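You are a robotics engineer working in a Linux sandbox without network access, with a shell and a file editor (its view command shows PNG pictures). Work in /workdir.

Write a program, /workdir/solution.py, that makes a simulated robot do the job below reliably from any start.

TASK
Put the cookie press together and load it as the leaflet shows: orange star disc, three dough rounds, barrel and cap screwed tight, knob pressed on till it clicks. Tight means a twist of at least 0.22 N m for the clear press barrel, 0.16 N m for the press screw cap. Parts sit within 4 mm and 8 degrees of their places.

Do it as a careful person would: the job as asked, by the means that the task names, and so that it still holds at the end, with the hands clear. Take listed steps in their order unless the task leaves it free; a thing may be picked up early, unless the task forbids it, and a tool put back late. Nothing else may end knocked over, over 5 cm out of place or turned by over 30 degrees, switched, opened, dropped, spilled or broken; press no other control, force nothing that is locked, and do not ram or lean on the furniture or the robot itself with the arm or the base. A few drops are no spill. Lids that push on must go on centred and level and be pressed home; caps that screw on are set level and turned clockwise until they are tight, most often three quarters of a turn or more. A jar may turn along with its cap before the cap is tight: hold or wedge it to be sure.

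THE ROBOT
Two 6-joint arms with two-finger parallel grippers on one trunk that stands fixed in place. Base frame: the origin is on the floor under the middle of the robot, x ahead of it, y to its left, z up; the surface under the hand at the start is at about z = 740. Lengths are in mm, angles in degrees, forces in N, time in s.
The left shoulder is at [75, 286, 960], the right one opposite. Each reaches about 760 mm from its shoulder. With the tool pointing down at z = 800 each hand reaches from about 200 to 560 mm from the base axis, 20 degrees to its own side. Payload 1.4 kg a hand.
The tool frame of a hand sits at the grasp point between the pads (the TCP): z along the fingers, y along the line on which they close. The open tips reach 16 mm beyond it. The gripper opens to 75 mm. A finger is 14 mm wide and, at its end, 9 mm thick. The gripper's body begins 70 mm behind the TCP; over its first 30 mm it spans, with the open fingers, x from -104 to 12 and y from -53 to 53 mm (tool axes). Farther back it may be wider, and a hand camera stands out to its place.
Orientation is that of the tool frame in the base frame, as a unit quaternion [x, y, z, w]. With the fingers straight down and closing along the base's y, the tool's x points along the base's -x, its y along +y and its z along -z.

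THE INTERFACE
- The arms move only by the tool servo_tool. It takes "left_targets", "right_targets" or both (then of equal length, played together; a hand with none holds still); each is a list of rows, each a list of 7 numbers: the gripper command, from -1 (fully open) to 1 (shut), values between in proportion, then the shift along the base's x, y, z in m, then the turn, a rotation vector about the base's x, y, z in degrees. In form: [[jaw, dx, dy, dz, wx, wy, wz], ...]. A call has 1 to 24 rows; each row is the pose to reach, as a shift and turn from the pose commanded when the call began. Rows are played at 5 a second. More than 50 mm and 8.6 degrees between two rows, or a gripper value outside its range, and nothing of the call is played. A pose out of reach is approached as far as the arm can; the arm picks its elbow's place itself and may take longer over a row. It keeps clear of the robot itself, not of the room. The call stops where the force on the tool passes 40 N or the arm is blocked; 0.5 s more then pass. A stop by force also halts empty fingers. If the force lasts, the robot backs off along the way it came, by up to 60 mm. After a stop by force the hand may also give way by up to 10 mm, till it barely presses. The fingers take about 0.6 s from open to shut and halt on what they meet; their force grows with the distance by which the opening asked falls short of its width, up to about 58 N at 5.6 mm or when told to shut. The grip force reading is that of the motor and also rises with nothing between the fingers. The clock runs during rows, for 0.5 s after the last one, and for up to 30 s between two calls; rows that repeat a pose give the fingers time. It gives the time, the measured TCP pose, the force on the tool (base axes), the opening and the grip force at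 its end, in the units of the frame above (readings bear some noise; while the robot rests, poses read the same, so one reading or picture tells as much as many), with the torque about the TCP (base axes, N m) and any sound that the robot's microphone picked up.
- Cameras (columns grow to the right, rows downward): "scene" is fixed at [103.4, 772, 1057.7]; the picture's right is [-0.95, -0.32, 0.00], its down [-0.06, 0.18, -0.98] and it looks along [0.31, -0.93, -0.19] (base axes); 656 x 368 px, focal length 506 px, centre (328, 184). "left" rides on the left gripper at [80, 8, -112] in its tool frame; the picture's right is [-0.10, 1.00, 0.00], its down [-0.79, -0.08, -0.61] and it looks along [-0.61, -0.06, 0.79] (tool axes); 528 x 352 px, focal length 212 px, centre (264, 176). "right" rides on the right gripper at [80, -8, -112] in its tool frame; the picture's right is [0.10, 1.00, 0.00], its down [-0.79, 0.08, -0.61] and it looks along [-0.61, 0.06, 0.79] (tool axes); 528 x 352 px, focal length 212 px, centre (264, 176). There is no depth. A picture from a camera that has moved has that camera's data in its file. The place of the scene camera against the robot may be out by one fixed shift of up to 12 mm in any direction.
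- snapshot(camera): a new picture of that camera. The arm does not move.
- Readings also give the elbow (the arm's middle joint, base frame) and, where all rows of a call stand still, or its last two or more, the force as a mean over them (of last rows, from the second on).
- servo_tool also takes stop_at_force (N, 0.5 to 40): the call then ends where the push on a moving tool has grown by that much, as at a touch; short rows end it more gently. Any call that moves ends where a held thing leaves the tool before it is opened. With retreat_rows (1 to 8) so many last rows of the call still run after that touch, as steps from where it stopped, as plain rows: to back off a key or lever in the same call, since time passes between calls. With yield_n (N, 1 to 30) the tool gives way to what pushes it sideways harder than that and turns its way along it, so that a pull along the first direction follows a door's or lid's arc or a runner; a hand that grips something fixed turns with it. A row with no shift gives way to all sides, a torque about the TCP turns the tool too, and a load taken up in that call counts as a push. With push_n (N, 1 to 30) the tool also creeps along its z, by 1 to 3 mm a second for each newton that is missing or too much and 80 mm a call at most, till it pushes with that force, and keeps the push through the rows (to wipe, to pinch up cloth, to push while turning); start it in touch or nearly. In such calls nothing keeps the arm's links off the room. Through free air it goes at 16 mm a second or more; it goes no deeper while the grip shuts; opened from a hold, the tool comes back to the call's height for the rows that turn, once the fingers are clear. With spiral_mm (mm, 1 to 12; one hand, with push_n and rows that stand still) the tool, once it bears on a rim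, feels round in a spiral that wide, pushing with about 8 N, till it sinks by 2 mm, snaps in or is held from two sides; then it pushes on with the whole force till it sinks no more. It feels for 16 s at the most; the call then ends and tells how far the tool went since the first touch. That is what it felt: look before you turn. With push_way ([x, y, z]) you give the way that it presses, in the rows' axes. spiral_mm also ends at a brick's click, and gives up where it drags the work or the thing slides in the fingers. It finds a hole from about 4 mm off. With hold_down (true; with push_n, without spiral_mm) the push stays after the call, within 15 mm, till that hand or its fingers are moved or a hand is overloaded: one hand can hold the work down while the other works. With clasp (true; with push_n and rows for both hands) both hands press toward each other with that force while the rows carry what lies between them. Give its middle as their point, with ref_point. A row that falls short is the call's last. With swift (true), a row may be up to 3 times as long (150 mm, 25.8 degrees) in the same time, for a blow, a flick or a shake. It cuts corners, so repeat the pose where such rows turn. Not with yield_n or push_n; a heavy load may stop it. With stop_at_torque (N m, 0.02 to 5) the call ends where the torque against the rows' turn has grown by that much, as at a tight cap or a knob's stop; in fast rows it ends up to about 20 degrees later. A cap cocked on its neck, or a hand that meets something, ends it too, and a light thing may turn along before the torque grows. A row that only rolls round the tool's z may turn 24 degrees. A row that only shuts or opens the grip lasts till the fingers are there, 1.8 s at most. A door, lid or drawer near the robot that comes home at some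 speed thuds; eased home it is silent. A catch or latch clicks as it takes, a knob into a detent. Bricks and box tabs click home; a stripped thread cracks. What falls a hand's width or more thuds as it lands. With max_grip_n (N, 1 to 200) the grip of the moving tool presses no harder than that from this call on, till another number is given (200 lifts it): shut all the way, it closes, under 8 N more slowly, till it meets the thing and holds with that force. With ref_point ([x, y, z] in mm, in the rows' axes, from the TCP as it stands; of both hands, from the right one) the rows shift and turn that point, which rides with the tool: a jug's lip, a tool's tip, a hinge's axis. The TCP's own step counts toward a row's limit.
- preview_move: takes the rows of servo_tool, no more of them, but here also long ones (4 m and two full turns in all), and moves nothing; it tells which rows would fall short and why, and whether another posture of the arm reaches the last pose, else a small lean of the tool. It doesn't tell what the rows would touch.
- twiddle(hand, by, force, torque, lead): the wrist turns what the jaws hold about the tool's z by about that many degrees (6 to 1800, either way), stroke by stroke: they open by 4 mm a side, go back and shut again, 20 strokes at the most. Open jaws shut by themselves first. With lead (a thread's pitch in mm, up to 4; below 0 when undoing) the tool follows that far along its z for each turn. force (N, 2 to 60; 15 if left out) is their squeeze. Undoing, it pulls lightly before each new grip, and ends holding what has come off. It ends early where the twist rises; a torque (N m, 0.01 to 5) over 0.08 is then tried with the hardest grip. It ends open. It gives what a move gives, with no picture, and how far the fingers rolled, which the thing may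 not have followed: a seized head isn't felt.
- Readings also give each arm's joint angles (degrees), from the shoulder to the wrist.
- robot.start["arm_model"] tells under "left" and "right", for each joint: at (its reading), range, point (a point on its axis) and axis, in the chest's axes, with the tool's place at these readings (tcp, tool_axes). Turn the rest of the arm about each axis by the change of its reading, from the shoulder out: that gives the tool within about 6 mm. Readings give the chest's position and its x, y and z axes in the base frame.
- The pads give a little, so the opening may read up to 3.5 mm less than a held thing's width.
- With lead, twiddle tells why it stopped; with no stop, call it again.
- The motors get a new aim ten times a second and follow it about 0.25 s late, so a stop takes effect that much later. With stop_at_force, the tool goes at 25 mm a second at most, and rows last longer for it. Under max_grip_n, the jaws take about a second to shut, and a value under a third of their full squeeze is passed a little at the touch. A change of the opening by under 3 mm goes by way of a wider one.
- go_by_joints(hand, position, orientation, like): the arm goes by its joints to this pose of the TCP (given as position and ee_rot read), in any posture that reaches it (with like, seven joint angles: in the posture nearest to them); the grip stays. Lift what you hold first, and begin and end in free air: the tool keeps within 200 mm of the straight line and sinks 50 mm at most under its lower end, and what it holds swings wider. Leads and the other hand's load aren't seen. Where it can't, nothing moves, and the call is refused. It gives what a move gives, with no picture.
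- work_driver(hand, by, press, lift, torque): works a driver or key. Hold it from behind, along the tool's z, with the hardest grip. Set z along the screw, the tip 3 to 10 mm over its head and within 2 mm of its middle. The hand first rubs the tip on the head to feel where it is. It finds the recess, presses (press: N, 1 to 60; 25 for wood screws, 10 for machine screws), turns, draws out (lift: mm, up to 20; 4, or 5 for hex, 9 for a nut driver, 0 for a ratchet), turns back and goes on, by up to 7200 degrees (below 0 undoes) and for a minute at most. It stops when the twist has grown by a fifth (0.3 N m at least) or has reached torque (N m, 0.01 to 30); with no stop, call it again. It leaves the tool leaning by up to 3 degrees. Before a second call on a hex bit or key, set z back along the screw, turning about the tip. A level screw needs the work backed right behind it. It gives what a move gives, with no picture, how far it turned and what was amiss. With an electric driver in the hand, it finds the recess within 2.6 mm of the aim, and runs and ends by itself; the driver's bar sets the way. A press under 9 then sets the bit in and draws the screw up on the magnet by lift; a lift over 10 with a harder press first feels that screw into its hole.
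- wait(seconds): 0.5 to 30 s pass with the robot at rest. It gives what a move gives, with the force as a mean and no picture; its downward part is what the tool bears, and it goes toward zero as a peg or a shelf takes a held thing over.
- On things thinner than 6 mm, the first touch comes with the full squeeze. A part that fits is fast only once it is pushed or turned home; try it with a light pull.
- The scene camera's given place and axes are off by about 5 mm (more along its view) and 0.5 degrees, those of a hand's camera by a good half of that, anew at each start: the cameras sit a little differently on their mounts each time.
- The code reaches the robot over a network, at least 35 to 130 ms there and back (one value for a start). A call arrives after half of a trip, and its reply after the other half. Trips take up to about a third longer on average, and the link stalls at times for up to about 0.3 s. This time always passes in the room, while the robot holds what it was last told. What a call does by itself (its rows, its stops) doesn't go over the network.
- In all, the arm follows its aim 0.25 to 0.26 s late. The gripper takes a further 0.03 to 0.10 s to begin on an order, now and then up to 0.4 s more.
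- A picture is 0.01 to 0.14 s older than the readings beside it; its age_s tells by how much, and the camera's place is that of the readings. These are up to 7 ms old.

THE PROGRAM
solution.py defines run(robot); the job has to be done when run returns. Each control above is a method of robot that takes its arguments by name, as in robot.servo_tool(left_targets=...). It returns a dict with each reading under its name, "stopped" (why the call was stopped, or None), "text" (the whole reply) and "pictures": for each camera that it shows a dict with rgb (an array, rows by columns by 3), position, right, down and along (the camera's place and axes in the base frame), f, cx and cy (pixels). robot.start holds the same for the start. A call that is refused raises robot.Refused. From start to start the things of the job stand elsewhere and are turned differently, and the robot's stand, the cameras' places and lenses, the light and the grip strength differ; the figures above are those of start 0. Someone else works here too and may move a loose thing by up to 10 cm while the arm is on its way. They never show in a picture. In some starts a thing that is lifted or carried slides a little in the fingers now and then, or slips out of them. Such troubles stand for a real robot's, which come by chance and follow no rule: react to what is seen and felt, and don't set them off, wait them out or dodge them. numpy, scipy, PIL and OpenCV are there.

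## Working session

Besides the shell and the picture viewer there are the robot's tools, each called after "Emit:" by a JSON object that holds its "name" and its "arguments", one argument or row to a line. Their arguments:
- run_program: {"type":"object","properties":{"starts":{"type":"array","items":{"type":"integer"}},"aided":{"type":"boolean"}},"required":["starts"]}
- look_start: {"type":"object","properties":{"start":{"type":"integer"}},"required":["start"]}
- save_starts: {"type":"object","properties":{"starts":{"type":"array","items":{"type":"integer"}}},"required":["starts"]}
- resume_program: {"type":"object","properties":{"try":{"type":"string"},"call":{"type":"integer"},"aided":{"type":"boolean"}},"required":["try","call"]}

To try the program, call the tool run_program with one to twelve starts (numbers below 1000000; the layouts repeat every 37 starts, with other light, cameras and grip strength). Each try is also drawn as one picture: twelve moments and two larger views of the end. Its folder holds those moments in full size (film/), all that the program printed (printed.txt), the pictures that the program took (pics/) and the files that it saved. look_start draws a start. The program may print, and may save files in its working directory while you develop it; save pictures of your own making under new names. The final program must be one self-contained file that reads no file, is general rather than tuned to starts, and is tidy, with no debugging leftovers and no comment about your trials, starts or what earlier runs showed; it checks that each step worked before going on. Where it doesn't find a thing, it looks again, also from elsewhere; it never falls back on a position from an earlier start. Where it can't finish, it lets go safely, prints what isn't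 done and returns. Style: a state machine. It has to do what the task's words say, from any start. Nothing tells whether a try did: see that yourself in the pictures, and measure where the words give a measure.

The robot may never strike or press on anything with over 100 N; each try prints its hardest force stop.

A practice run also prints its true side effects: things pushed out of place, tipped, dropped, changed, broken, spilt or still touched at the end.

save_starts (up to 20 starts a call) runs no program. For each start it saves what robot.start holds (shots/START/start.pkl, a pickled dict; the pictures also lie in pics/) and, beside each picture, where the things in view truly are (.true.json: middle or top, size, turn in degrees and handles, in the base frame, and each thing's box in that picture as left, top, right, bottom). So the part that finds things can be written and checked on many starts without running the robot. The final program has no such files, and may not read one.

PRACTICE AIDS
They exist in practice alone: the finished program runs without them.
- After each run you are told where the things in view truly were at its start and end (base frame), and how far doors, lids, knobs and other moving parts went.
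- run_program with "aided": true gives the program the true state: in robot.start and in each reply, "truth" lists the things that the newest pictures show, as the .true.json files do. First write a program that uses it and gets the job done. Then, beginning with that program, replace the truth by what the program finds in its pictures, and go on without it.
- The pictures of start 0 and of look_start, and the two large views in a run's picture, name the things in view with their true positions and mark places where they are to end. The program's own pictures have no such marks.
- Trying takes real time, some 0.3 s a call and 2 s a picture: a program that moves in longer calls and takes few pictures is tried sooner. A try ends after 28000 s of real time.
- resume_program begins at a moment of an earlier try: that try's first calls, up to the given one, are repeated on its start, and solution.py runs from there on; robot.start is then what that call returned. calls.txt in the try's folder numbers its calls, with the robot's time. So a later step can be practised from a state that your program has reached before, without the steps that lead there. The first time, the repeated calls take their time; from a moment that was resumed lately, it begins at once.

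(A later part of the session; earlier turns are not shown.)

```bash
cd /workdir; cat src/f_plan.py
```

```text
# ---------------------------------------------------------------- planning

# Spheres that enclose a finger (x, z, radius) and the rest of the hand (x, y, z, radius), in tool axes.
FINGER_SPHERES = ([(x, 11, 5) for x in (3, -4)] + [(x, 1, 6) for x in (2, -6, -13)]
                  + [(x, -12, 7) for x in (2, -9, -20)] + [(x, -27, 9) for x in (1, -14, -29)]
                  + [(x, -45, 11) for x in (0, -15, -30, -45)])
BODY_SPHERES = ([(x, y, -79, 20) for x in (-86, -59, -32, -5) for y in (-37, -12, 12, 37)]
                + [(80, 0, -112, 24), (45, 0, -130, 18), (-44, 0, -130, 48)])

# How far the fingertips reach beyond the TCP.
TIP = 16.0

# How far back a hand stands to look at a thing before it takes it.
HOVER = 50.0

# How far the wrist is wound either way for a stroke of screwing.
WIND = 110.0


class Handling(NamedTuple):
    """How a part is held: at what height, how far beyond the TCP, at what width and how hard.

    On their way to it the fingers are wider by play.
    """
    height: float
    beyond: float
    width: float
    force: float
    play: float = 24.0

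    @property
    def opening(self):
        return min(75.0, self.width + self.play)

    def load(self, shape, pitch):
        """A body so held at this pitch, in the tool's frame."""
        axes = attitude(0, pitch).T
        return Body(shape, self.beyond * UP - self.height * axes[:, 2], axes)

    def raised(self, height):
        return self._replace(height=self.height + height, force=200)

    def stretched(self):
        """The same with the very tips, for a thing at the end of the arm's reach."""
        return self._replace(beyond=self.beyond + 6)


HANDLING = {RING: Handling(14, 9, 58, 40), DISC: Handling(2, 14, 47, 25),
            BARREL: Handling(80, 8, 48, 200), COCOA: Handling(20, 8, 40, 15),
            VANILLA: Handling(20, 8, 40, 15), PLUNGER: Handling(68, 4, 11, 40),
            CAP: Handling(11, 11.5, 58, 40), KNOB: Handling(20, 10, 36, 200)}


class Grip(NamedTuple):
    """A way to take hold of a thing."""
    hand: Hand
    axes: np.ndarray
    handling: Handling

    def pose(self, body, back=0.0):
        """The tool's pose at the body, or so far back on its way there."""
        way = UP - self.axes[:, 2]
        point = body.foot + body.axes[:, 2] * self.handling.height
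        return point - self.axes[:, 2] * self.handling.beyond + back * way / np.linalg.norm(way), self.axes

    def lookout(self, body, back=HOVER):
        """The pose from which to look at the body first; by the bench, the camera has to see past its edge."""
        tcp, axes = self.pose(body, back)
        return tcp + max(0, BENCH[0] + 75 - body.foot[0]) * AHEAD, axes


def pitch_of(load):
    """The tool's pitch at which a load stands upright."""
    return math.degrees(math.atan2(-load.axes[0, 2], -load.axes[2, 2]))


def upright(hand, load, foot, swing):
    """The tool's pose with a load standing upright on a point."""
    axes = hand.facing(foot, swing, pitch_of(load))
    return foot - axes @ load.foot, axes


def spheres(hand, q, width, load=None):
    """Centres and radii of spheres round the fingers, the load, the hand and the forearm, in this order."""
    tcp, axes, (_, elbow, wrist, knuckle) = hand.arm.chain(q)
    local = [(x, side * (width / 2 + r - 1), z, r) for side in (-1, 1) for x, z, r in FINGER_SPHERES]
    for _, radius, low, high in load.shape.solids + load.shape.walls if load else ():
        local += [(*(load.foot + z * load.axes[:, 2]), radius) for z in np.arange(low + 4, high, 18)]
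    local = np.array(local + BODY_SPHERES, float)
    true_tcp, true_axes = hand.arm.true_pose(q)
    links = np.vstack([knuckle, np.linspace(wrist, elbow, 5)]) + true_tcp - tcp
    return np.vstack([true_tcp + local[:, :3] @ true_axes.T, links]), np.append(local[:, 3], [45] * 6)


class Planner:
    """Finds free places, grips and ways among the things of a world.

    failed lists the poses at which a grip went wrong.
    """

    SWINGS = sorted(range(-105, 106, 15), key=abs)

    def __init__(self, world):
        self.world, self.grid = world, Grid()
        self.bare, self.leaflet, self.rest, self.failed = None, math.inf, [], []

    def map_table(self):
        """Work out where the table is bare, and where the leaflet and the discs' rest stand."""
        world, votes, weights = self.world, 0.0, 0.1
        for view in world.views:
            image, shown = view.overhead(self.grid, TABLE)
            weight = shown * view.nearness(self.grid)
            votes += weight * (((view.tint(image) / np.float32([0.07, 0.07, 0.2])) ** 2).sum(-1) < 1)
            weights += weight
        self.bare = cv2.medianBlur((votes > 0.4 * weights).astype(np.uint8), 3)
        discs = [t.body.foot for t in world.things if t.kind in (DISC, BLUE, YELLOW)]
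        middle = np.abs(self.grid.y) < 150
        ends = (cv2.erode(self.bare, disk(10))[:, middle] * self.grid.x[:, None]).max(0)
        self.leaflet = max(np.percentile(ends, 15) + 10, *(t.body.foot[0] + 40 for t in world.things))
        along = max((a - b for a in discs for b in discs), key=np.linalg.norm)
        along = along / np.linalg.norm(along) if along.any() else AHEAD
        self.rest = [(*(discs[0] + k * along)[:2], 32, TABLE + 10) for k in range(-90, 91, 15)]
        for thing in world.things:
            if thing.kind in PLAIN + (KNOB,):
                away = self.grid.distance_from(thing.body.foot) - thing.body.shape.radius
                if self.bare[(away > 14) & (away < 20)].mean() > 0.88:
                    self.bare[away <= 14] = 1
            if thing.doubt > 1:
                self.ground(thing)

    def ground(self, thing):
        """Take a thing's level for sure where it stands on the bare table, and doubt it elsewhere."""
        under = self.bare[self.grid.distance_from(thing.body.foot) < thing.body.shape.radius + 3]
        thing.doubt = 0.2 if under.size and under.mean() > 0.95 else 4.0
        if thing.doubt < 1:
            thing.level = thing.body.foot[2] = TABLE

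    def obstacles(self, ignore=None):
        """Upright cylinders (x, y, radius, top) round all things but one."""
        columns = [column for body in self.world.others(ignore) for column in body.columns()]
        return np.reshape(self.rest + columns, (-1, 4))

    def room(self, centres, radii, obstacles):
        """The least gap between some spheres and the things or the leaning leaflet."""
        aside = np.hypot(centres[:, :1] - obstacles[:, 0], centres[:, 1:2] - obstacles[:, 1]) - obstacles[:, 2]
        gaps = np.hypot(aside.clip(0), (centres[:, 2:] - obstacles[:, 3]).clip(0)).min(1, initial=999)
        leaflet = self.leaflet + 0.3 * (centres[:, 2] - TABLE) - centres[:, 0]
        return float((np.minimum(gaps, leaflet) - radii).min())

    def strain(self, hand, poses, width, obstacles, wanted):
        """The cost of these poses for want of room or for a straight arm; infinite if one can't be taken."""
        room, elbow = wanted, STRAIGHT + 4
        for pose in poses:
            q = hand.reaches(*pose)
            if q is None:
                return math.inf
            centres, radii = spheres(hand, q, width)
            body = (centres[:, 2] - radii - TABLE)[2 * len(FINGER_SPHERES):].min()
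            room, elbow = min(room, body + 8, self.room(centres, radii, obstacles)), min(elbow, q[2])
        return (wanted - room) ** 2 / 3 + (STRAIGHT + 4 - elbow) ** 2 / 6 if room > wanted / 3 else math.inf

    def grip(self, hand, thing, handling, surcharges):
        """The cost and the best of a hand's grips on a thing, given what each pitch costs later on."""
        obstacles, best = self.obstacles(thing), (math.inf, None)
        square = -bearing(thing.body.foot - hand.arm.base)
        for (pitch, surcharge), swing in itertools.product(surcharges.items(), self.SWINGS + [square]):
            cost = max(pitch, -2 * pitch) + surcharge + abs(swing) / 12
            if cost < best[0]:
                grip = Grip(hand, hand.facing(thing.body.foot, swing, pitch), handling)
                poses = [grip.pose(thing.body), grip.lookout(thing.body), grip.pose(thing.body, HOVER / 2)]
                cost += 25 * sum(steps_between(poses[0], pose, 12, 25) == 1 for pose in self.failed)
                best = cheapest([best, (cost + self.strain(hand, poses, handling.opening, obstacles, 16), grip)])
        return best

    def rake(self, thing, hands):
        """A way to set the shut fingertips on a thing's top with the wrist rolled, which reaches farthest."""
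        obstacles, best = self.obstacles(thing), (math.inf, None)
        for hand, pitch, roll in itertools.product(hands, (45, 50, 55, 60), (90, -90)):
            axes = hand.facing(thing.body.foot, 0, pitch) @ about(2, roll)
            grip = Grip(hand, axes, Handling(thing.body.shape.height + 10, TIP, 0, 0, 4))
            poses = [grip.pose(thing.body, back) for back in (0, HOVER)]
            best = cheapest([best, (pitch + self.strain(hand, poses, 4, obstacles, 16), grip)])
        return best[1]

    def delivery(self, hand, load, foot, heights, onto=None):
        """The cost and the best swing for holding a load upright at these heights over a point."""
        obstacles, best = self.obstacles(onto), (math.inf, None)
        for swing in self.SWINGS:
            if abs(swing) / 12 < best[0]:
                poses = [upright(hand, load, foot + height * UP, swing) for height in heights]
                best = cheapest([best, (abs(swing) / 12 + self.strain(hand, poses, 70, obstacles, 20), swing)])
        return best

    def spot_costs(self, thing, hands):
        """A map of how ill each place suits for standing a thing on, to be worked at by these hands.

        The hands need room on the near side of far things, and on the far side of those by the bench.
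        """
        margin = cv2.distanceTransform(np.pad(self.bare, 1), cv2.DIST_L2, 5)[1:-1, 1:-1] * CELL
        costs = np.where(margin > thing.body.shape.radius + 8, 3 * (60 - margin).clip(0), math.inf)
        costs += 6 * (BENCH[0] + 90 - self.grid.x[:, None]).clip(0)
        for other in self.world.others(thing):
            gap = self.grid.distance_from(other.foot) - other.shape.radius - thing.body.shape.radius
            wanted = 75 if other.shape.height > 50 else 50
            costs += np.where(gap > 18, 2 * (wanted - gap).clip(0), math.inf)
            base = min((hand.arm.base for hand in hands), key=lambda point: apart(point, other.foot))
            if other.foot[0] < BENCH[0] + 80 and other.shape is not DISC_SHAPE:
                costs += 3 * (130 - self.grid.distance_from(other.foot + 50 * AHEAD)).clip(0)
            if apart(base, other.foot) > 520:
                behind = other.foot + (base - other.foot) * 160 / apart(base, other.foot)
                costs += (120 - self.grid.distance_from(behind)).clip(0) * (apart(base, other.foot) - 520) / 100
        return costs

    def spots(self, thing, hand, heir):
        """Free places near a thing where one hand can stand it and another, or the same, take it; best first."""
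        away = self.grid.distance_from(hand.arm.base)
        costs = self.spot_costs(thing, [heir]) + np.where((230 < away) & (away < 610), 0, math.inf)
        costs += 0.3 * self.grid.distance_from(thing.body.foot)
        costs += (np.abs(self.grid.distance_from(heir.arm.base) - 380) - 90).clip(0)
        while costs.min() < math.inf:
            place = self.grid.peak(-costs)[1]
            yield place
            costs[self.grid.distance_from(place) < 40] = math.inf

    def site(self, press, hands):
        """Where to build the press, and the hand that can screw on it there."""
        found = []
        for main, helper in (hands, hands[::-1]):
            near, far = (self.grid.distance_from(hand.arm.base) for hand in (main, helper))
            costs = self.spot_costs(press, hands) + np.where((270 < near) & (near < 435), 0, math.inf)
            costs += 0.6 * (far - 440).clip(0) + 200 * (far > 620)
            costs += 2 * (near - 400).clip(0) + 2 * (330 - near).clip(0)
            costs += 110 * (self.grid.distance_from(press.body.foot) > CELL)
            cell, place = self.grid.peak(-costs)
            found.append((costs[cell], place, main))
        cost, place, main = cheapest(found)
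        if cost == math.inf:
            raise Trouble("there is no free place for the press")
        return place, main

    def meeting(self, hand, holder):
        """Where one hand can turn the lifted press while the other holds its ring, and the holder's pitch."""
        obstacles, best = self.obstacles(), (math.inf, None)
        for x, y, z in itertools.product(range(280, 441, 40), range(40, 241, 40), (830, 860, 885)):
            place = np.array([x, y * hand.side, z], float)
            poses = [upright(hand, hand.load, place, swing) for swing in (0, WIND, -WIND)]
            cost = apart(place, hand.pose[0]) / 50 + (z - 830) / 10 + self.strain(hand, poses, 60, obstacles, 20)
            for pitch in (85, 80) if cost < best[0] else ():
                axes = holder.facing(place, 0, pitch)
                poses = [(place + 12 * UP - back * axes[:, 2], axes) for back in (90, 45, 4)]
                strain = self.strain(holder, poses, 75, obstacles, 30)
                best = cheapest([best, (cost + 85 - pitch + strain, (place, pitch))])
        if best[1] is None:
            raise Trouble("the hands find no place to meet")
        return best[1]

    def way(self, hand, goal):
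        """Joint angles, row by row, of the lowest way to a goal that keeps well clear of everything."""
        obstacles, best = self.obstacles(), (-math.inf, None)
        for height in (0, 880, 920, 960, 1000, 1050):
            stops = [hand.q, self.raised(hand, hand.q, height), self.raised(hand, goal, height), goal]
            way = stops[:1]
            for a, b in zip(stops, stops[1:]):
                if a is not b and np.abs(a - b).max() > 0.2:
                    probes = [hand.arm.chain(q)[:2] for q in np.linspace(a, b, 5)]
                    count = max(steps_between(p, q, 8, 1.8) for p, q in zip(probes, probes[1:]))
                    way += list(np.linspace(a, b, count + 1)[1:])
            rooms = []
            for q in way:
                centres, radii = spheres(hand, q, hand.width, hand.load)
                rooms.append(min(self.room(centres, radii, obstacles), (centres[:, 2] - radii).min() - TABLE - 25,
                                 hand.off_bench(q) + 30))
            ramp = 6.0 * np.arange(len(way))
            wanted = np.minimum(np.minimum(rooms[0] + ramp, rooms[-1] + ramp[::-1]), 30)
            best = max(best, (min(rooms - wanted), way[1:] or [goal]), key=lambda found: found[0])
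            if best[0] > -3:
                break
        return best[1]

    @staticmethod
    def raised(hand, q, height):
        """Joint angles with the tool at least this high, drawn in as far as that needs."""
        tcp, axes, _ = hand.arm.chain(q)
        inward = (hand.arm.base - tcp) * [1, 1, 0] / apart(hand.arm.base, tcp)
        for pull in range(0, 300, 15) if tcp[2] < height else ():
            found = hand.arm.joints(tcp + pull * inward + (height - tcp[2]) * UP, axes)
            if hand.arm.slack(found) > 2 and found[2] > STRAIGHT:
                return found
        return q
```

```bash
cd /workdir; sed -n 1,300p src/g_job.py
```

```text
# ---------------------------------------------------------------- the job

class Step(NamedTuple):
    """A part's place in the press.

    Heights are those of its foot over the table: where it ends up, where it meets the press when
    it is off centre, and how low it gets in the hand. It is lined up from gap above the mouth, and
    goes in with its far edge dipped by lean. twist is what it is screwed to, in N m.
    """
    kind: Kind
    seat: float
    mouth: float
    release: float
    gap: float = 32.0
    lean: float = 0.0
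    twist: float = 0.0


STEPS = (Step(DISC, 8, 32, 25, gap=48, lean=20), Step(BARREL, 13, 24, 17.5, twist=0.22),
         Step(COCOA, 13, 108, 98), Step(VANILLA, 37, 108, 98), Step(COCOA, 61, 108, 98),
         Step(PLUNGER, 85, 108, 88), Step(CAP, 96, 175, 101, gap=24, twist=0.16), Step(KNOB, 165, 175, 165, gap=24))

# The pitches of the hand, and those at which its camera judges distances well.
PITCHES = (*range(0, 56, 5), -5, -10, -20, -30)
STEEP = range(0, 26, 5)

# Poses of the left hand (x, y, z, yaw, pitch); the right one's are mirrored.
PARK = (230, 390, 1000, 25, 0)
LOOKOUTS = ((330, 300, 990, 0, 0), (400, 260, 980, -5, 30), (470, 130, 930, -100, 15),
            (350, 70, 980, -35, 25), (270, 90, 960, -60, -5), (400, 10, 920, 30, 5), (300, 150, 910, 10, 12))


def mirrored(hand, x, y, z, yaw, pitch):
    return np.array([x, y * hand.side, z], float), attitude(yaw * hand.side, pitch)


class Job:
    """The state machine. Each state is a method that returns the next one."""

    TRIES = 8

    def __init__(self, robot):
        self.link = Link(robot)
        self.hands = Hand(self.link, "left", 1), Hand(self.link, "right", -1)
        self.world = World([hand.arm for hand in self.hands])
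        self.planner = Planner(self.world)
        self.hand = self.main = self.hands[1]
        self.press = self.before = self.part = self.carrying = None
        self.stage, self.swing = self.survey, 0.0
        self.done = self.troubles = self.misses = self.moves = self.rounds = 0

    @property
    def step(self):
        return STEPS[self.done]

    def run(self, state=None):
        state = state or self.survey
        while state:
            try:
                state = state()
            except Exception as trouble:
                print(f"{state.__name__}: {trouble}")
                self.troubles += 1
                state = self.recover if self.troubles < self.TRIES else self.give_up

    # ------------------------------------------------------------ getting about and looking

    def other(self, hand):
        return self.hands[hand is self.hands[0]]

    def travel(self, hand, tcp, axes):
        goal = hand.reaches(tcp, axes, -1)
        if goal is None:
            raise Trouble(f"the {hand.name} arm can't reach far enough")
        hand.follow(self.planner.way(hand, goal))

    def park(self, hand):
        self.travel(hand, *mirrored(hand, *PARK))

    def use(self, hand):
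        """Go on with this hand, with the other one out of the way."""
        if hand is not self.hand:
            self.park(self.hand)
            self.hand = hand
        return hand

    def scout(self, hand):
        """Pictures from the lookouts that are clear; each round has other ones."""
        self.use(hand).open()
        shift = 30 * turn(100 * self.rounds * UP)[:, 0] * (self.rounds > 0)
        for lookout in LOOKOUTS:
            tcp, axes = mirrored(hand, *lookout)
            if self.planner.strain(hand, [(tcp + shift, axes)], 75, self.planner.obstacles(), 25) == 0:
                self.travel(hand, tcp + shift, axes)
                yield hand.look()

    def seek(self, thing):
        """Look all over the table for a thing that has left its place."""
        views = []
        self.rounds += 1
        for hand in (self.hand, self.other(self.hand)):
            for view in self.scout(hand):
                views.append(view)
                if len(views) > 1 and self.world.trace(thing, views[-3:]):
                    return
        raise Trouble(f"the {thing.kind.name} is nowhere to be seen")

    def visit(self, thing):
        """A picture of a thing from close above."""
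        above = Handling(thing.body.shape.height + 20, 0, 75, 0)
        _, grip = cheapest([self.planner.grip(hand, thing, above, dict.fromkeys(PITCHES, 4 * (hand is not self.hand)))
                            for hand in self.hands])
        if grip:
            self.use(grip.hand).open()
            self.travel(grip.hand, *grip.lookout(thing.body, HOVER / 2))
        return self.hand.look()

    def confirm(self, view, thing):
        """Whether a thing is still at its place; if not, find out where it went."""
        if view.load is None:
            self.world.learn(view)
        before = thing.body
        if self.world.measure(view, thing):
            return apart(before.foot, thing.body.foot) < 5
        if not self.world.trace(thing, [view], 140):
            if view.load is not None:
                raise Trouble(f"the {thing.kind.name} has left its place")
            self.seek(thing)
        self.planner.ground(thing)
        return False

    # ------------------------------------------------------------ handling

    def best_grip(self, thing, handling, place=None, heights=(0, 35), lean=0.0, choosy=False):
        """The best grip of either hand that can also hold a thing over this place, or over a free one."""
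        found = [(50 if choosy else math.inf, None)]
        for hand in self.hands:
            goal = next(self.planner.spots(thing, hand, self.main), None) if place is None else place
            if goal is not None:
                surcharges = {pitch + lean: 4 * (hand is not self.hand) - lean + self.planner.delivery(
                    hand, handling.load(thing.kind.shape, pitch), goal, heights, self.press)[0]
                    for pitch in (STEEP if choosy else PITCHES)}
                found.append(self.planner.grip(hand, thing, handling, surcharges))
        return cheapest(found)[1]

    def press_grip(self):
        """The grip for putting the next part into the press: a good one, till the part has been moved twice."""
        step = self.step
        heights = step.release, step.mouth + step.gap
        return self.best_grip(self.part, HANDLING[step.kind], self.press.body.foot, heights, step.lean, self.moves < 2)

    def screwing_grip(self):
        """A grip from straight above on the press's top part, with the wrist wound back."""
        handling = HANDLING[self.step.kind].raised(self.step.seat + 2)
        return Grip(self.main, self.main.facing(self.press.body.foot, WIND), handling)

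    def approach(self, thing, choose):
        """Hover at a thing in the way that choose gives, following it if it is moved meanwhile."""
        for _ in range(6):
            grip = choose()
            if grip is None:
                raise Trouble(f"there is no way to take the {thing.kind.name}")
            hand = self.use(grip.hand)
            hand.open(grip.handling.opening)
            self.travel(hand, *grip.lookout(thing.body))
            pose = grip.pose(thing.body)
            if self.confirm(hand.look(), thing):
                self.world.unpin(thing)
                return grip
            self.planner.failed.append(pose)
        raise Trouble(f"the {thing.kind.name} doesn't stay put")

    def take(self, thing, choose):
        """Grip a thing in the way that choose gives."""
        grip = self.approach(thing, choose)
        hand, pose = grip.hand, grip.pose(thing.body)
        self.planner.failed.append(pose)
        hand.glide(*grip.pose(thing.body, 28), 12)
        hand.glide(*pose, 5)
        if np.linalg.norm(hand.pose[0] - pose[0]) > 9:
            raise Trouble(f"the fingers met something on their way to the {thing.kind.name}")
        hand.settle(*pose, within=1.5)
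        hand.grip(grip.handling.force)
        if not -4.5 < hand.width - grip.handling.width < 1.5 + thing.doubt:
            raise Trouble(f"the fingers missed the {thing.kind.name}")
        self.planner.failed.pop()
        return grip

    def lift(self, thing, grip):
        """See how a thing that was just gripped sits in the fingers, and raise it."""
        hand = grip.hand
        held = thing.body.within(*hand.pose)
        axes = attitude(0, pitch_of(held)).T
        point = (held.foot + grip.handling.height * held.axes[:, 2]) * [1, 0, 1]
        hand.load = Body(held.shape, point - grip.handling.height * axes[:, 2], axes)
        across = grip.axes[:, 1]
        twists = shifts((across, 2), (np.cross(across, UP), 7))
        hand.load = hand.look().fit(hand.carried, twists, held=True)[0].within(*hand.pose)
        self.world.things.remove(thing)
        self.carrying = thing
        hand.glide(hand.pose[0] + 12 * UP, grip.axes, 6)
        hand.glide(*grip.pose(thing.body, HOVER))

    def let_go(self, hand, push=5, play=26):
        """Ease off this push, open and go back."""
        hand.nudge(push * UP)
        hand.open(hand.width + play)
        self.carrying = None
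        hand.withdraw(HOVER)

    def set_down(self, *wanted):
        """Stand the load on the table, at the wanted place or else at a free one close by."""
        hand, thing = self.hand, self.carrying
        thing.body = hand.carried
        for place in itertools.chain(wanted, self.planner.spots(thing, hand, self.main)):
            _, swing = self.planner.delivery(hand, hand.load, place, (0, 35))
            if swing is not None:
                self.travel(hand, *upright(hand, hand.load, place + 35 * UP, swing))
                hand.inspect_load()
                hand.glide(*upright(hand, hand.load, place + 12 * UP, swing), 6)
                hand.sink(12)
                if hand.carried.foot[2] < TABLE + 10:
                    break
                hand.withdraw(HOVER)
        else:
            raise Trouble(f"the {thing.kind.name} can't be set down")
        self.stand(thing, hand.carried.foot)
        self.let_go(hand)
        self.confirm(hand.look(), thing)

    def stand(self, thing, point):
        """Enter a thing as standing on the table under a point."""
        thing.body = Body(thing.kind.shape, [point[0], point[1], TABLE])
        self.world.things.append(thing)
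        self.planner.ground(thing)

    def hold_over(self, thing, load, heights):
        """Hold a load at the last of these heights over a thing, and see whether that is still there."""
        hand = self.hand
        _, self.swing = self.planner.delivery(hand, load, thing.body.foot, heights, thing)
        if self.swing is None:
            raise Trouble(f"the load can't be brought to the {thing.kind.name}")
        self.travel(hand, *upright(hand, load, thing.body.foot + heights[-1] * UP, self.swing))
        return self.confirm(hand.inspect_load(), thing)

    def leaned(self):
        """A body that stands upright when the load leans as the step asks."""
        return self.hand.load.moved(np.append(np.zeros(3), -self.step.lean * LEFT))

    def over_press(self, height, out=0.0):
        """The tool's pose with the load so high over the press, and so far beyond its middle."""
        tcp, axes = upright(self.hand, self.leaned(), self.press.body.foot + height * UP, self.swing)
        return tcp + out * np.cross(axes[:, 1], UP), axes

    def shift_press(self, point):
        """Take the press to have been dragged to under a point."""
        self.world.unpin(self.press)
        self.press.body = Body(self.press.kind.shape, [point[0], point[1], TABLE])

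    def restack(self, height=None):
        """Have the press's shape show the step's part at this height, or not at all."""
        self.world.unpin(self.press)
        self.press.kind = self.before if height is None else self.before.topped(self.step.kind, height)
        self.press.body = Body(self.press.kind.shape, self.press.body.foot)

    # ------------------------------------------------------------ states

    def survey(self):
        """Look over the table with both hands and find all the parts."""
        for hand in self.hands:
            views = list(self.scout(hand))
            hand.calibrate(views)
            self.world.views += views
        self.rounds += 1
        self.world.take_stock()
        missing = [kind.name for kind in self.world.missing() if kind not in (BLUE, YELLOW)]
        if missing:
            raise Trouble(f"not found: {', '.join(missing)}")
        self.planner.map_table()
        self.press = next(thing for thing in self.world.things if thing.kind is RING)
        self.stage = self.place_ring
        return self.stage

    def place_ring(self):
        """Have the ring stand where both hands can work at it."""
        ring = self.press
        place, self.main = self.planner.site(ring, self.hands)
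        if apart(place, ring.body.foot) > 2 * CELL:
            if self.best_grip(ring, HANDLING[RING], place) is None:
                self.part = ring
                return self.relocate
            self.lift(ring, self.take(ring, lambda: self.best_grip(ring, HANDLING[RING], place)))
            self.set_down(place)
        self.stage = self.fetch
        return self.stage

    def fetch(self):
        """Pick up the next part."""
        parts = [thing for thing in self.world.things if thing.kind is self.step.kind]
        self.part = min(parts, key=lambda thing: apart(thing.body.foot, self.press.body.foot))
```

```bash
cd /workdir; sed -n 301,600p src/g_job.py; cat dev/harness.py; cat dev/drops.py
```

```text
        self.before, self.misses = self.press.kind, 0
        if self.part.doubt > 1 or self.press_grip() is None:
            return self.relocate
        self.lift(self.part, self.take(self.part, self.press_grip))
        return self.line_up

    def relocate(self):
        """Move a part that stands unevenly or far out to a place where it can be gripped well."""
        part, handling = self.part, HANDLING[self.part.kind]
        if self.moves > 4:
            raise Trouble(f"there is no good place for the {part.kind.name}")
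        if self.best_grip(part, handling) is None and part.body.shape.height > 20:
            handling = handling.stretched()
        if self.best_grip(part, handling) is None:
            return self.make_room
        self.lift(part, self.take(part, lambda: self.best_grip(part, handling)))
        self.set_down()
        self.moves += 1
        return self.stage

    def make_room(self):
        """Get at a part that can't be gripped, by moving a tall neighbour or else by sliding it."""
        for thing in self.world.things:
            if thing.kind in (BARREL, PLUNGER) and 0 < apart(thing.body.foot, self.part.body.foot) < 130:
                if self.best_grip(thing, HANDLING[thing.kind]):
                    self.part = thing
                    return self.relocate
        if self.part.body.shape.height > 25:
            raise Trouble(f"there is no way to take the {self.part.kind.name}")
        return self.draw_near

    def draw_near(self):
        """Press the fingertips on a flat part that is too far out to grip, and slide it closer."""
        part = self.part
        grip = self.approach(part, lambda: self.planner.rake(part, self.hands))
        hand = grip.hand
        hand.glide(*grip.pose(part.body), 8)
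        hand.sink(10)
        back = hand.facing(part.body.foot)[:, 0]
        hand.servo([(distance * back, np.zeros(3)) for distance in range(3, 67, 3)])
        hand.withdraw(HOVER)
        if self.confirm(hand.look(), part):
            raise Trouble(f"the {part.kind.name} didn't come closer")
        return self.stage

    def line_up(self):
        """Hold the part just over the press, centred on it by the camera."""
        hand, step, press = self.hand, self.step, self.press
        heights = step.release, step.mouth + step.gap
        if self.planner.delivery(hand, self.leaned(), press.body.foot, heights, press)[1] is None:
            heights = step.release, step.mouth + 16
        if not self.hold_over(press, self.leaned(), heights):
            self.misses += 1
            if self.misses > 4:
                raise Trouble("the press doesn't stay put")
            return self.line_up
        pose = self.over_press(step.mouth + 6, -2 if step.lean else 0)
        hand.glide(*pose, 5)
        hand.settle(*pose)
        return self.insert

    def insert(self):
        """Let the part sink into its place, and tell by how low it gets whether it has gone in."""
        hand, step = self.hand, self.step
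        self.world.unpin(self.press)
        self.link.heard = ""
        hand.sink(max(4, hand.carried.foot[2] - TABLE - step.release))
        height = hand.carried.foot[2] - TABLE
        if self.press_home(hand) if step.kind is KNOB else height < step.release + 4 or self.has_caught(hand):
            self.stage = self.inspect
            if step.lean:
                return self.tuck
            self.let_go(hand, 9 if step.kind is KNOB else 5)
            return self.stage
        if abs(height - step.mouth) < 6:
            hand.deepen(height - step.mouth)
        hand.glide(*self.over_press(step.mouth + 14), 6)
        self.misses += 1
        if self.misses > 2:
            raise Trouble(f"the {step.kind.name} doesn't go in")
        return self.line_up

    def tuck(self):
        """Draw the ring along by the disc's dipped edge, which centres the two, and let the disc fall in."""
        hand = self.hand
        height = hand.carried.foot[2] - TABLE + 2.5
        hand.ease_off()
        hand.glide(*self.over_press(height, 7), 1.5)
        self.shift_press(hand.carried.middle)
        self.let_go(hand, 0, 7)
        return self.inspect

    def press_home(self, hand):
        """Press the knob harder, once it is over the stem; True if it has clicked."""
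        for force in (14, 24):
            if "snap" not in self.link.heard and hand.carried.foot[2] - TABLE < self.step.mouth - 1:
                hand.sink(5, force)
        return "snap" in self.link.heard

    def has_caught(self, hand):
        """Whether a screw part is on its thread after all, in which case the press rises with it."""
        if not self.step.twist:
            return False
        tcp, axes = hand.pose
        for _ in range(2):
            hand.glide(tcp + 32 * UP, axes, 6)
        body, quality = self.world.match(hand.inspect_load(), self.press.kind, self.press.body, 7)
        if quality > World.SURE and apart(body.foot, self.press.body.foot) < 5:
            return False
        hand.sink(32)
        return abs(hand.carried.foot[2] - TABLE - self.step.release) < 4

    def inspect(self):
        """See that the part is at its place, and look for it on the table if it isn't."""
        step, press = self.step, self.press
        height = step.release if step.twist else step.seat
        self.restack(height)
        view = self.visit(press)
        self.world.learn(view)
        self.world.measure(view, press)
        body = Body(step.kind.shape, press.body.foot + height * UP)
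        if step.kind in (DISC, COCOA, VANILLA):
            there = view.filling(body, press.body.foot + step.mouth * UP) is step.kind
        else:
            twists = np.vstack([level_shifts(2), shifts((UP, 3))])
            there = view.fit(body, twists, [Body(self.before.shape, press.body.foot)])[1] > 0.3
        if there:
            self.stage = self.run_down if step.twist else self.feel_disc if step.kind is DISC else self.advance
            return self.stage
        self.restack()
        if self.confirm(view, press):
            self.part.body = Body(step.kind.shape, press.body.foot)
            self.seek(self.part)
            self.stand(self.part, self.part.body.foot)
            self.stage = self.fetch
        self.restack(height if self.stage == self.inspect else None)
        raise Trouble(f"the {step.kind.name} isn't at its place")

    def feel_disc(self):
        """Feel with two spread fingertips, turned one way and then across, whether the disc lies flat."""
        hand, top = self.use(self.main), self.step.seat + DISC.shape.height + TIP
        foot, obstacles = self.press.body.foot, self.planner.obstacles(self.press)
        ways = {swing: [(foot + (top + gap) * UP, hand.facing(foot, swing)) for gap in (30, 16, 0)]
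                for swing in Planner.SWINGS}
        costs = {swing: self.planner.strain(hand, poses, 18, obstacles, 12) for swing, poses in ways.items()}
        hand.open(18)
        flat = True
        for wanted in (-45, 45):
            swing = min(ways, key=lambda other: costs[other] + abs(other - wanted) / 4)
            if costs[swing] == math.inf:
                raise Trouble("the fingers can't get at the disc")
            above, near, _ = ways[swing]
            self.travel(hand, *above)
            hand.glide(*near, 8)
            hand.sink(16)
            flat = flat and hand.pose[0][2] - TABLE < top + 4
            hand.glide(*above, 8)
        hand.withdraw(25)
        self.stage = self.advance if flat else self.free_disc
        if not flat:
            raise Trouble("the disc doesn't lie flat")
        return self.stage

    def free_disc(self):
        """Lower the ring over the knob, whose top lifts the jammed disc and lets it settle flat."""
        def choose():
            return self.best_grip(ring, HANDLING[RING], knob.body.foot, (13, 115), choosy=self.moves < 2)

        ring, site = self.press, self.press.body.foot
        knob = self.part = next(thing for thing in self.world.things if thing.kind is KNOB)
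        if knob.doubt > 1 or choose() is None:
            return self.relocate
        self.lift(ring, self.take(ring, choose))
        hand = self.hand
        if self.hold_over(knob, hand.load, (13, 115)):
            pose = upright(hand, hand.load, knob.body.foot + 34 * UP, self.swing)
            hand.glide(*pose, 5)
            hand.settle(*pose)
            hand.glide(pose[0] - 21 * UP, pose[1], 3)
            hand.glide(pose[0] + 20 * UP, pose[1], 3)
            self.stage = self.feel_disc
        self.set_down(site)
        return self.stage

    def run_down(self):
        """Screw the part most of the way down while the press stands on the table."""
        for _ in range(2):
            hand = self.take(self.press, self.screwing_grip).hand
            for _ in range(2):
                hand.screw(WIND, 14, push_n=8, push_way=list(-UP))
            self.shift_press(hand.pose[0])
            self.let_go(hand, 9)
        self.restack(self.step.seat + 1)
        self.stage = self.tighten
        return self.stage

    def tighten(self):
        """Lift the press, hold its ring with the other hand and turn the part till it is tight."""
        hand, holder = self.main, self.other(self.main)
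        self.lift(self.press, self.take(self.press, self.screwing_grip))
        site = self.press.body.foot
        place, pitch = self.planner.meeting(hand, holder)
        self.travel(hand, *upright(hand, hand.load, place, WIND))
        hand.inspect_load()
        self.hold_ring(holder, hand.carried, pitch)
        tight = self.twist(hand)
        self.free_ring(holder)
        if tight:
            self.restack(self.step.seat)
            self.stage = self.advance
        self.set_down(site)
        if not tight:
            raise Trouble(f"the {self.step.kind.name} isn't tight yet")
        return self.stage

    def hold_ring(self, holder, press, pitch):
        ring = press.foot + 12 * UP
        axes = holder.facing(ring, 0, pitch)
        holder.open()
        self.world.things.append(Thing(self.press.kind, press))
        try:
            self.travel(holder, ring - 90 * axes[:, 2], axes)
        finally:
            self.world.things.pop()
        holder.glide(ring - 50 * axes[:, 2], axes)
        holder.glide(ring - 4 * axes[:, 2], axes, 5)
        holder.settle(ring - 4 * axes[:, 2], axes, within=1.5)
        holder.grip(200)
        if not -4.5 < holder.width - HANDLING[RING].width < 1.5:
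            raise Trouble("the fingers missed the ring")

    def free_ring(self, holder):
        holder.open()
        tcp, axes = holder.pose
        holder.glide(tcp - 86 * axes[:, 2], axes)
        self.park(holder)

    def twist(self, hand):
        """Turn clockwise as far as the wrist goes; True once the torque is well past the step's."""
        def left():
            return WIND + hand.side * hand.q[5]

        friction = 0.0
        while left() > 5:
            angle = min(66.0, left())
            if not hand.screw(angle, int(angle / 3), stop_at_torque=0.15):
                break
            friction = np.clip(hand.reading("torque")[2], 0.05, 0.2)
        while left() > -4:
            hand.screw(2.5, rest=1)
            if hand.reading("torque")[2] > self.step.twist + 0.25 + max(friction, 0.05):
                return True
        return False

    def advance(self):
        self.done, self.troubles, self.moves = self.done + 1, 0, 0
        self.planner.failed.clear()
        self.stage = self.fetch if self.done < len(STEPS) else self.finish
        return self.stage

    def finish(self):
        """See that the press still stands, and take the hands away."""
        self.confirm(self.visit(self.press), self.press)
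        self.park(self.hand)

    def recover(self):
        """Free the hands, stand on the table what they hold, find what they lost and try again."""
        hand, holder = self.hand, self.other(self.hand)
        if apart(holder.pose[0], hand.pose[0]) < 150:
            self.free_ring(holder)
        if hand.load is not None:
            self.set_down()
        else:
            hand.open(hand.width + 26)
            hand.withdraw(HOVER)
        if self.carrying:
            thing, self.carrying = self.carrying, None
            if thing is not self.press and apart(hand.lost.foot, self.press.body.foot) < 15:
                self.stage = self.inspect
                return self.stage
            self.stand(thing, hand.lost.foot)
            self.confirm(self.visit(thing), thing)
        if self.press:
            self.confirm(self.visit(self.press), self.press)
        return self.stage

    def give_up(self):
        """Let go of everything safely, and tell what isn't done."""
            self.recover()
            if self.hand.load is not None:
                self.hand.sink(self.hand.carried.foot[2] - TABLE)
                self.let_go(self.hand)
            self.park(self.hand)
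        print("not done:", ", ".join(step.kind.name for step in STEPS[self.done:]) or "the last look at the press")


def run(robot):
    Job(robot).run()
import sys,time,pickle,copy,functools,traceback; sys.path.insert(0,'/workdir/dev')
import press as P
from press import *
np.set_printoptions(precision=1,suppress=True,linewidth=200)
NAMES={'orange disc':'orange','blue disc':'blue cl','yellow disc':'yellow fl','cocoa round':'cocoa','vanilla round':'vanilla','knob':'press knob','cap':'screw cap','ring':'foot ring','plunger':'plunger','barrel':'barrel','press':'foot ring'}
class S: n=0;t=0;truth=[];job=None;state='';recs=[];f=None;calls=[];seen=[]
def log(*a): print(f'{S.n} t{S.t:.0f}',*a,file=S.f,flush=True)
def true_of(name,near):
    T=[t for t in S.truth if NAMES[name] in t['name']]
    return min(T,key=lambda t:np.linalg.norm(np.array(t['centre'])-near)) if T else None
def show(t): return 'none' if t is None else f"{[int(x) for x in t['centre']]} y{t.get('yaw',0):.0f} T{t.get('tilt')} z{t['foot_top_z'][0]:.0f}"
class Rec:
    def __init__(s,r): s.r=r;s.start=r.start;s.Refused=r.Refused
    def __getattr__(s,n):
        def g(**k):
            o=getattr(s.r,n)(**k);S.n+=1;S.t=o.get('t',S.t)
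            if o.get('truth'): S.truth=o['truth']
            S.calls.append((S.n,S.state,n,k,{a:b for a,b in o.items() if a not in('pictures','text')}))
            if n=='servo_tool':
                S.job.link.now=o
                h='left' if 'left_targets' in k else 'right';opt={a:b for a,b in k.items() if 'targets' not in a and a!='push_way'}
                ex={a:b for a,b in o.items() if a in('heard',) or 'since' in a}
                if o['stopped'] or ex or set(opt)-{'stop_at_force'} or S.state in('insert','tighten'):
                    H=S.job.hands[h=='right'];p,R=H.pose
                    log('   .',h[0],opt,'foot' if H.load else 'tcp',H.carried.foot if H.load else p,'yaw%.0f'%bearing([R[1,1],-R[0,1]]),'F',H.reading('wrist_force'),'Tz',o[h+'_torque'][2],'w',H.width,(o['stopped'] or '')[:90],ex or '')
            return o
        return g
def slim(v):
    v=copy.copy(v);v.name=v.hand.name;v.hand=None;v.sightings=[];return v
def hook(cls,name):
    def deco(f):
        old=getattr(cls,name);new=lambda *a,**k:f(old,*a,**k);new.__name__=new.__qualname__=name;setattr(cls,name,new)
    return deco
def part_name():
    J=S.job;return (J.carrying or J.press).kind.name
@hook(World,'measure')
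def _(old,W,view,thing,*a):
    prior=thing.body;r=old(W,view,thing,*a);t=true_of(thing.kind.name,thing.body.middle)
    q=W.match(view,thing.kind,thing.body,1,W.others(thing))[1]
    S.recs.append(dict(tag='measure',n=S.n,state=S.state,done=S.job.done,kind=thing.kind,prior=prior,body=thing.body,others=W.others(thing),truth=S.truth,ok=r))
    s=''
    if view.load is not None and t:
        b=view.load.placed(view.tcp,view.tool);u=true_of(part_name(),b.middle)
        if u:
            e=(b.middle-thing.body.foot)-(np.array(u['centre'])-[*t['centre'][:2],740]);a=view.tool[:,1]
            s=f"ERR {part_name()[:3]} {view.hand.name[0]} out {e@np.cross(a,UP):.1f} side {e@a:.1f} z {e[2]:.1f} pitch {pitch_of(view.load):.0f} T{u['tilt']}"
    log('  measure',thing.kind.name,r,'q%.2f'%q,thing.body.foot,'moved',thing.body.foot-prior.foot,'true',show(t),s)
    return r
@hook(Hand,'inspect_load')
def _(old,H,*a):
    prior=H.load;v=old(H,*a);b=H.load
    S.recs.append(dict(tag='load',n=S.n,state=S.state,done=S.job.done,prior=prior,body=b,truth=S.truth))
    if b is not prior: log('  LOAD',b.foot,'d',b.middle-prior.middle,'pitch %.1f d%.1f'%(pitch_of(b),pitch_of(b)-pitch_of(prior)),'w',H.width,'true',show(true_of(part_name(),H.carried.middle)))
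    return v
@hook(Hand,'look')
def _(old,H):
    v=old(H);S.seen.append((dict(tag='look',n=S.n,state=S.state,done=S.job.done,truth=S.truth,press=S.job.press and (S.job.press.kind,S.job.press.body)),v,v.load))
    return v
@hook(Hand,'settle')
def _(old,H,tcp,axes,**k):
    n=S.n;e=H.pose[0]-tcp;r=old(H,tcp,axes,**k);log('  settle',e,'->',H.pose[0]-tcp,S.n-n,'calls');return r
@hook(Hand,'sink')
def _(old,H,*a,**k):
    r=old(H,*a,**k)
    if H.load: log('  SUNK',part_name(),'to %.1f'%(H.carried.foot[2]-740),'want',S.job.step.release if S.state=='insert' else 0)
    return r
@hook(World,'trace')
def _(old,W,thing,*a):
    r=old(W,thing,*a);log('  TRACE',thing.kind.name,r,thing.body.foot,'true',show(true_of(thing.kind.name,thing.body.middle)));return r
@hook(View,'filling')
def _(old,v,*a):
    r=old(v,*a);log('  filling',r and r.name);return r
STATES=[n for n in vars(Job)][list(vars(Job)).index('survey'):]
def dump(J):
    rb,J.link.robot=J.link.robot,None;rg=[(v.rgb,v.free) for v in J.world.views]
    for v in J.world.views: v.rgb=v.free=None
    pickle.dump(J,open(f'job_{S.n}.pkl','wb'));J.link.robot=rb
    for v,(a,b) in zip(J.world.views,rg): v.rgb,v.free=a,b
for name in STATES:
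    if callable(getattr(Job,name)) and getattr(Job,name).__code__.co_argcount==1:
        def f(old,J,name=name):
            S.state=name
            if name!='advance': log(name.upper(),J.step.kind.name if J.done<len(STEPS) else '')
            if name in('fetch','tighten','run_down','recover','place_ring','finish'): dump(J)
            if name=='fetch' and J.done>=S.until: return None
            try: return old(J)
            except Trouble as e: log('TROUBLE',e);raise
            except Exception as e: log('TROUBLE Error',repr(e));traceback.print_exc(file=S.f);raise
        hook(Job,name)(f)
def go(robot,until=99,resume=None,state=None,n=0):
    S.f=open('log.txt','w');S.until=until;rb=Rec(robot);S.n=n
    try:
        if resume:
            J=pickle.load(open(resume,'rb'));J.link.robot=rb;J.link.now=robot.start;S.job=J;vars(J.planner).setdefault('failed',[]);J.run(getattr(J,state))
        else: J=S.job=Job(rb);J.run()
        log('END',J.done);print('done',J.done,'t',S.t,'cpu %.0f'%time.process_time())
    except Exception: traceback.print_exc(file=S.f);S.f.flush();print(traceback.format_exc()[-600:])
    finally:
        for r,v,_ in S.seen:
            w=slim(v);w.rgb=cv2.imencode('.png',w.rgb)[1];w.free=cv2.imencode('.png',w.free)[1];S.recs.append(dict(r,view=w))
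        pickle.dump((S.recs,S.calls),open('recs.pkl','wb'))
"""dev: topple parts on purpose, to have pictures of them"""
from harness import *
import harness
def topple(J,t,rng,total):
    P=J.planner;H=HANDLING[t.kind]
    def choose():
        for ps in ((-30,),(-20,),(-10,),PITCHES):
            g=cheapest([P.grip(h,t,H,dict.fromkeys(ps,0)) for h in J.hands])[1]
            if g: return g
    J.lift(t,J.take(t,choose));h=J.hand;p1=pitch_of(h.load);t.body=h.carried
    obst=P.obstacles();best=(math.inf,None)
    for place in itertools.islice(P.spots(t,h,h),4):
        for sw in rng.permutation(np.arange(-90,91,15)):
            axes=h.facing(place,sw,min(105,p1+total));b=h.load.placed(np.zeros(3),axes)
            low=min(b.circle(r,z,16)[:,2].min() for _,r,lo,hi in b.shape.solids for z in(lo,hi))
            for up in range(15,160,10):
                tcp=place-[b.middle[0],b.middle[1],low-up]
                c=P.strain(h,[(tcp,axes)],75,obst,24)
                if c<20: best=cheapest([best,(up+rng.uniform(0,15),(tcp,axes))]);break
        if best[1]: break
    if not best[1]: J.set_down();return False
    J.travel(h,*best[1]);h.lost=h.carried;h.open();h.nudge(rest=8)
    log('DROPPED',t.kind.name,'tilt %.0f'%h.lost.tilt,h.lost.middle)
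    return True
def collect(robot):
    S.f=open('log.txt','w');S.until=99;rb=Rec(robot);J=S.job=Job(rb)
    rng=np.random.default_rng(int(abs(robot.start['left_position'][0])*100))
    try:
        J.survey();J.main=J.hands[0]
        for kind,total in ((CAP,130),(RING,130),(KNOB,rng.choice([70,130])),(BARREL,70),(PLUNGER,90),(COCOA,88),(VANILLA,88)):
            try:
                t=next(t for t in J.world.things if t.kind is kind);S.state='drop'
                if not topple(J,t,rng,total): continue
                h=J.hand;J.carrying=None;h.withdraw(HOVER);lost=h.lost
                R=math.hypot(kind.shape.radius,kind.shape.height/2)
                blob=Kind('blob',Shape([(0,R,0,2*kind.shape.radius)],[(R,0)]),[]);u=Thing(blob,Body(blob.shape,[*lost.middle[:2],740]));J.world.things.append(u)
                for k in range(2):
                    S.state=f'fallen {kind.name} {k}';J.visit(u);tr=true_of(kind.name,u.body.middle)
                    log('  FELL',kind.name,show(tr),'by %.0f'%apart(tr['centre'],lost.middle) if tr else '')
                    S.seen[-1][0].update(things=[(x.kind,x.body) for x in J.world.things],lost=lost)
                    if tr is None or apart(tr['centre'],u.body.foot)<15: break
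                    u.body=Body(blob.shape,[*tr['centre'][:2],740])
            except Trouble as e:
                log('TROUBLE',e)
                if J.hand.load is None: J.hand.open(J.hand.width+26);J.hand.withdraw(HOVER);J.carrying=None
                else: J.set_down()
        S.state='scout'
        for h in J.hands:
            for v in J.scout(h): S.seen[-1][0].update(things=[(x.kind,x.body) for x in J.world.things])
        dump(J);log('END')
    except Exception: traceback.print_exc(file=S.f);S.f.flush();print(traceback.format_exc()[-600:])
    finally:
        for r,v,_ in S.seen:
            w=slim(v);w.rgb=cv2.imencode('.png',w.rgb)[1];w.free=cv2.imencode('.png',w.free)[1];S.recs.append(dict(r,view=w))
        pickle.dump((S.recs,S.calls),open('recs.pkl','wb'))
```

```bash
cd /workdir; grep -l "lost its load" runs/0*/printed.txt | while read f; do d=$(dirname $f); if [ -f $d/log.txt ]; then echo "== $d"; grep -B0 -n "lost its load" $d/log.txt | head -3 | while IFS=: read n rest; do head -$n $d/log.txt | grep -E "^[0-9]+ t[0-9]+ [A-Z_]+ " | grep -v TROUBLE | tail -1; sed -n "$((n-1))p" $d/log.txt | cut -c1-120; tail -n +$n $d/log.txt | grep -m1 -E "measure|TRACE" | cut -c1-170; done; else echo "== $d (no log) $(grep -h 'lost its' $f)"; fi; done
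```

```text
== runs/037_start12
270 t432 LINE_UP cocoa round
271 t435    . l {} foot [485.1  74.2 891.5] yaw77 F [-5.5  0.9 -2.6] Tz 0.0 w 18.1 stopped in row 10 (left hand): the he
276 t445   measure cocoa round False q0.06 [485.1  74.2 740. ] moved [0. 0. 0.] true [500, 57, 752] y-124 T0 z740 
== runs/037_start17
305 t524 LINE_UP cap
306 t526    . r {} foot [407.8 -27.2 903.7] yaw38 F [-1.  -0.3  0.1] Tz 0.0 w 10.2 stopped in row 8 (right hand): the he
311 t532   measure cap False q-0.01 [407.8 -27.2 740. ] moved [0. 0. 0.] true [480, -15, 748] y-163 T0 z740 
== runs/047_start26
162 t286 RELOCATE cocoa round
172 t301    . l {} foot [225.1  36.8 792.2] yaw-58 F [-1.9  4.4 -0.2] Tz -0.01 w 18.5 stopped in row 1 (left hand): the 
177 t307   measure cocoa round True q0.67 [225.   36.2 742. ] moved [0.2 0.1 0. ] true [237, 38, 752] y55 T0 z740 
== runs/047_start28
204 t343 RELOCATE cocoa round
215 t364    . r {} foot [ 287.5 -120.9  782.1] yaw38 F [-0.4 -0.9 -0.1] Tz -0.01 w 19.2 stopped in row 11 (right hand): 
220 t369   measure cocoa round True q0.71 [ 294.6 -122.6  740. ] moved [5.6 2.2 0. ] true [283, -127, 752] y27 T0 z740 
== runs/047_start29
30 t44 PLACE_RING orange disc
38 t72    . r {} foot [ 321.9 -228.3  791.5] yaw15 F [-0.5  0.1  0.9] Tz 0.0 w 14.5 stopped in row 4 (right hand): the h
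43 t77   measure ring True q0.43 [ 321.6 -228.2  740. ] moved [ 0.1 -0.3  0. ] true [317, -228, 752] y1 T0 z740 
== runs/050_start35
160 t278 RELOCATE cocoa round
171 t299    . r {} foot [356.3 -38.6 854.7] yaw59 F [-1.2 -1.9 -0.5] Tz 0.0 w 23.4 stopped in row 8 (right hand): the he
176 t305   measure cocoa round False q0.02 [356.3 -38.6 740. ] moved [0. 0. 0.] true [424, -89, 758] y45 T0 z746 
== runs/050_start55
206 t343 RELOCATE vanilla round
216 t363    . l {} foot [525.7 206.8 783.1] yaw-41 F [ 3.3  0.2 -0.1] Tz -0.07 w 20.6 stopped in row 13 (left hand): the
221 t369   measure vanilla round False q-0.03 [525.7 206.8 740. ] moved [0. 0. 0.] true [561, 257, 752] y98 T0 z740 
== runs/051_start39
397 t681 FETCH cap
406 t701    . l {} foot [469.   58.1 797.4] yaw-31 F [ 3.2 -1.5 -0.6] Tz -0.02 w 12.7 stopped in row 5 (left hand): the 
413 t716   measure cap True q0.58 [467.2  59.9 740. ] moved [-0.1  0.3  0. ] true [457, 57, 748] y136 T0 z740 
== runs/051_start51
174 t287 TIGHTEN barrel
185 t306    . l {} foot [355.9  45.4 794.1] yaw70 F [ 0.7 -0.5 -1.5] Tz 0.05 w 0.0 stopped in row 5 (left hand): the hel
190 t314   measure press True q0.47 [347.7  48.6 740. ] moved [-5.1  2.9  0. ] true [354, 55, 752] y-102 T0 z740 
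== runs/051_start55
257 t418 RELOCATE cocoa round
267 t435    . r {} foot [ 373.4 -136.1  798. ] yaw27 F [-2.6 -2.5  0.5] Tz 0.0 w 21.2 stopped in row 4 (right hand): the
272 t441   measure cocoa round False q-0.00 [ 373.4 -136.1  740. ] moved [0. 0. 0.] true [307, -148, 752] y65 T180 z740 
== runs/053_start100 (no log) relocate: the right hand lost its load
== runs/053_start101 (no log) line_up: the right hand lost its load
== runs/053_start109 (no log) line_up: the left hand lost its load
```

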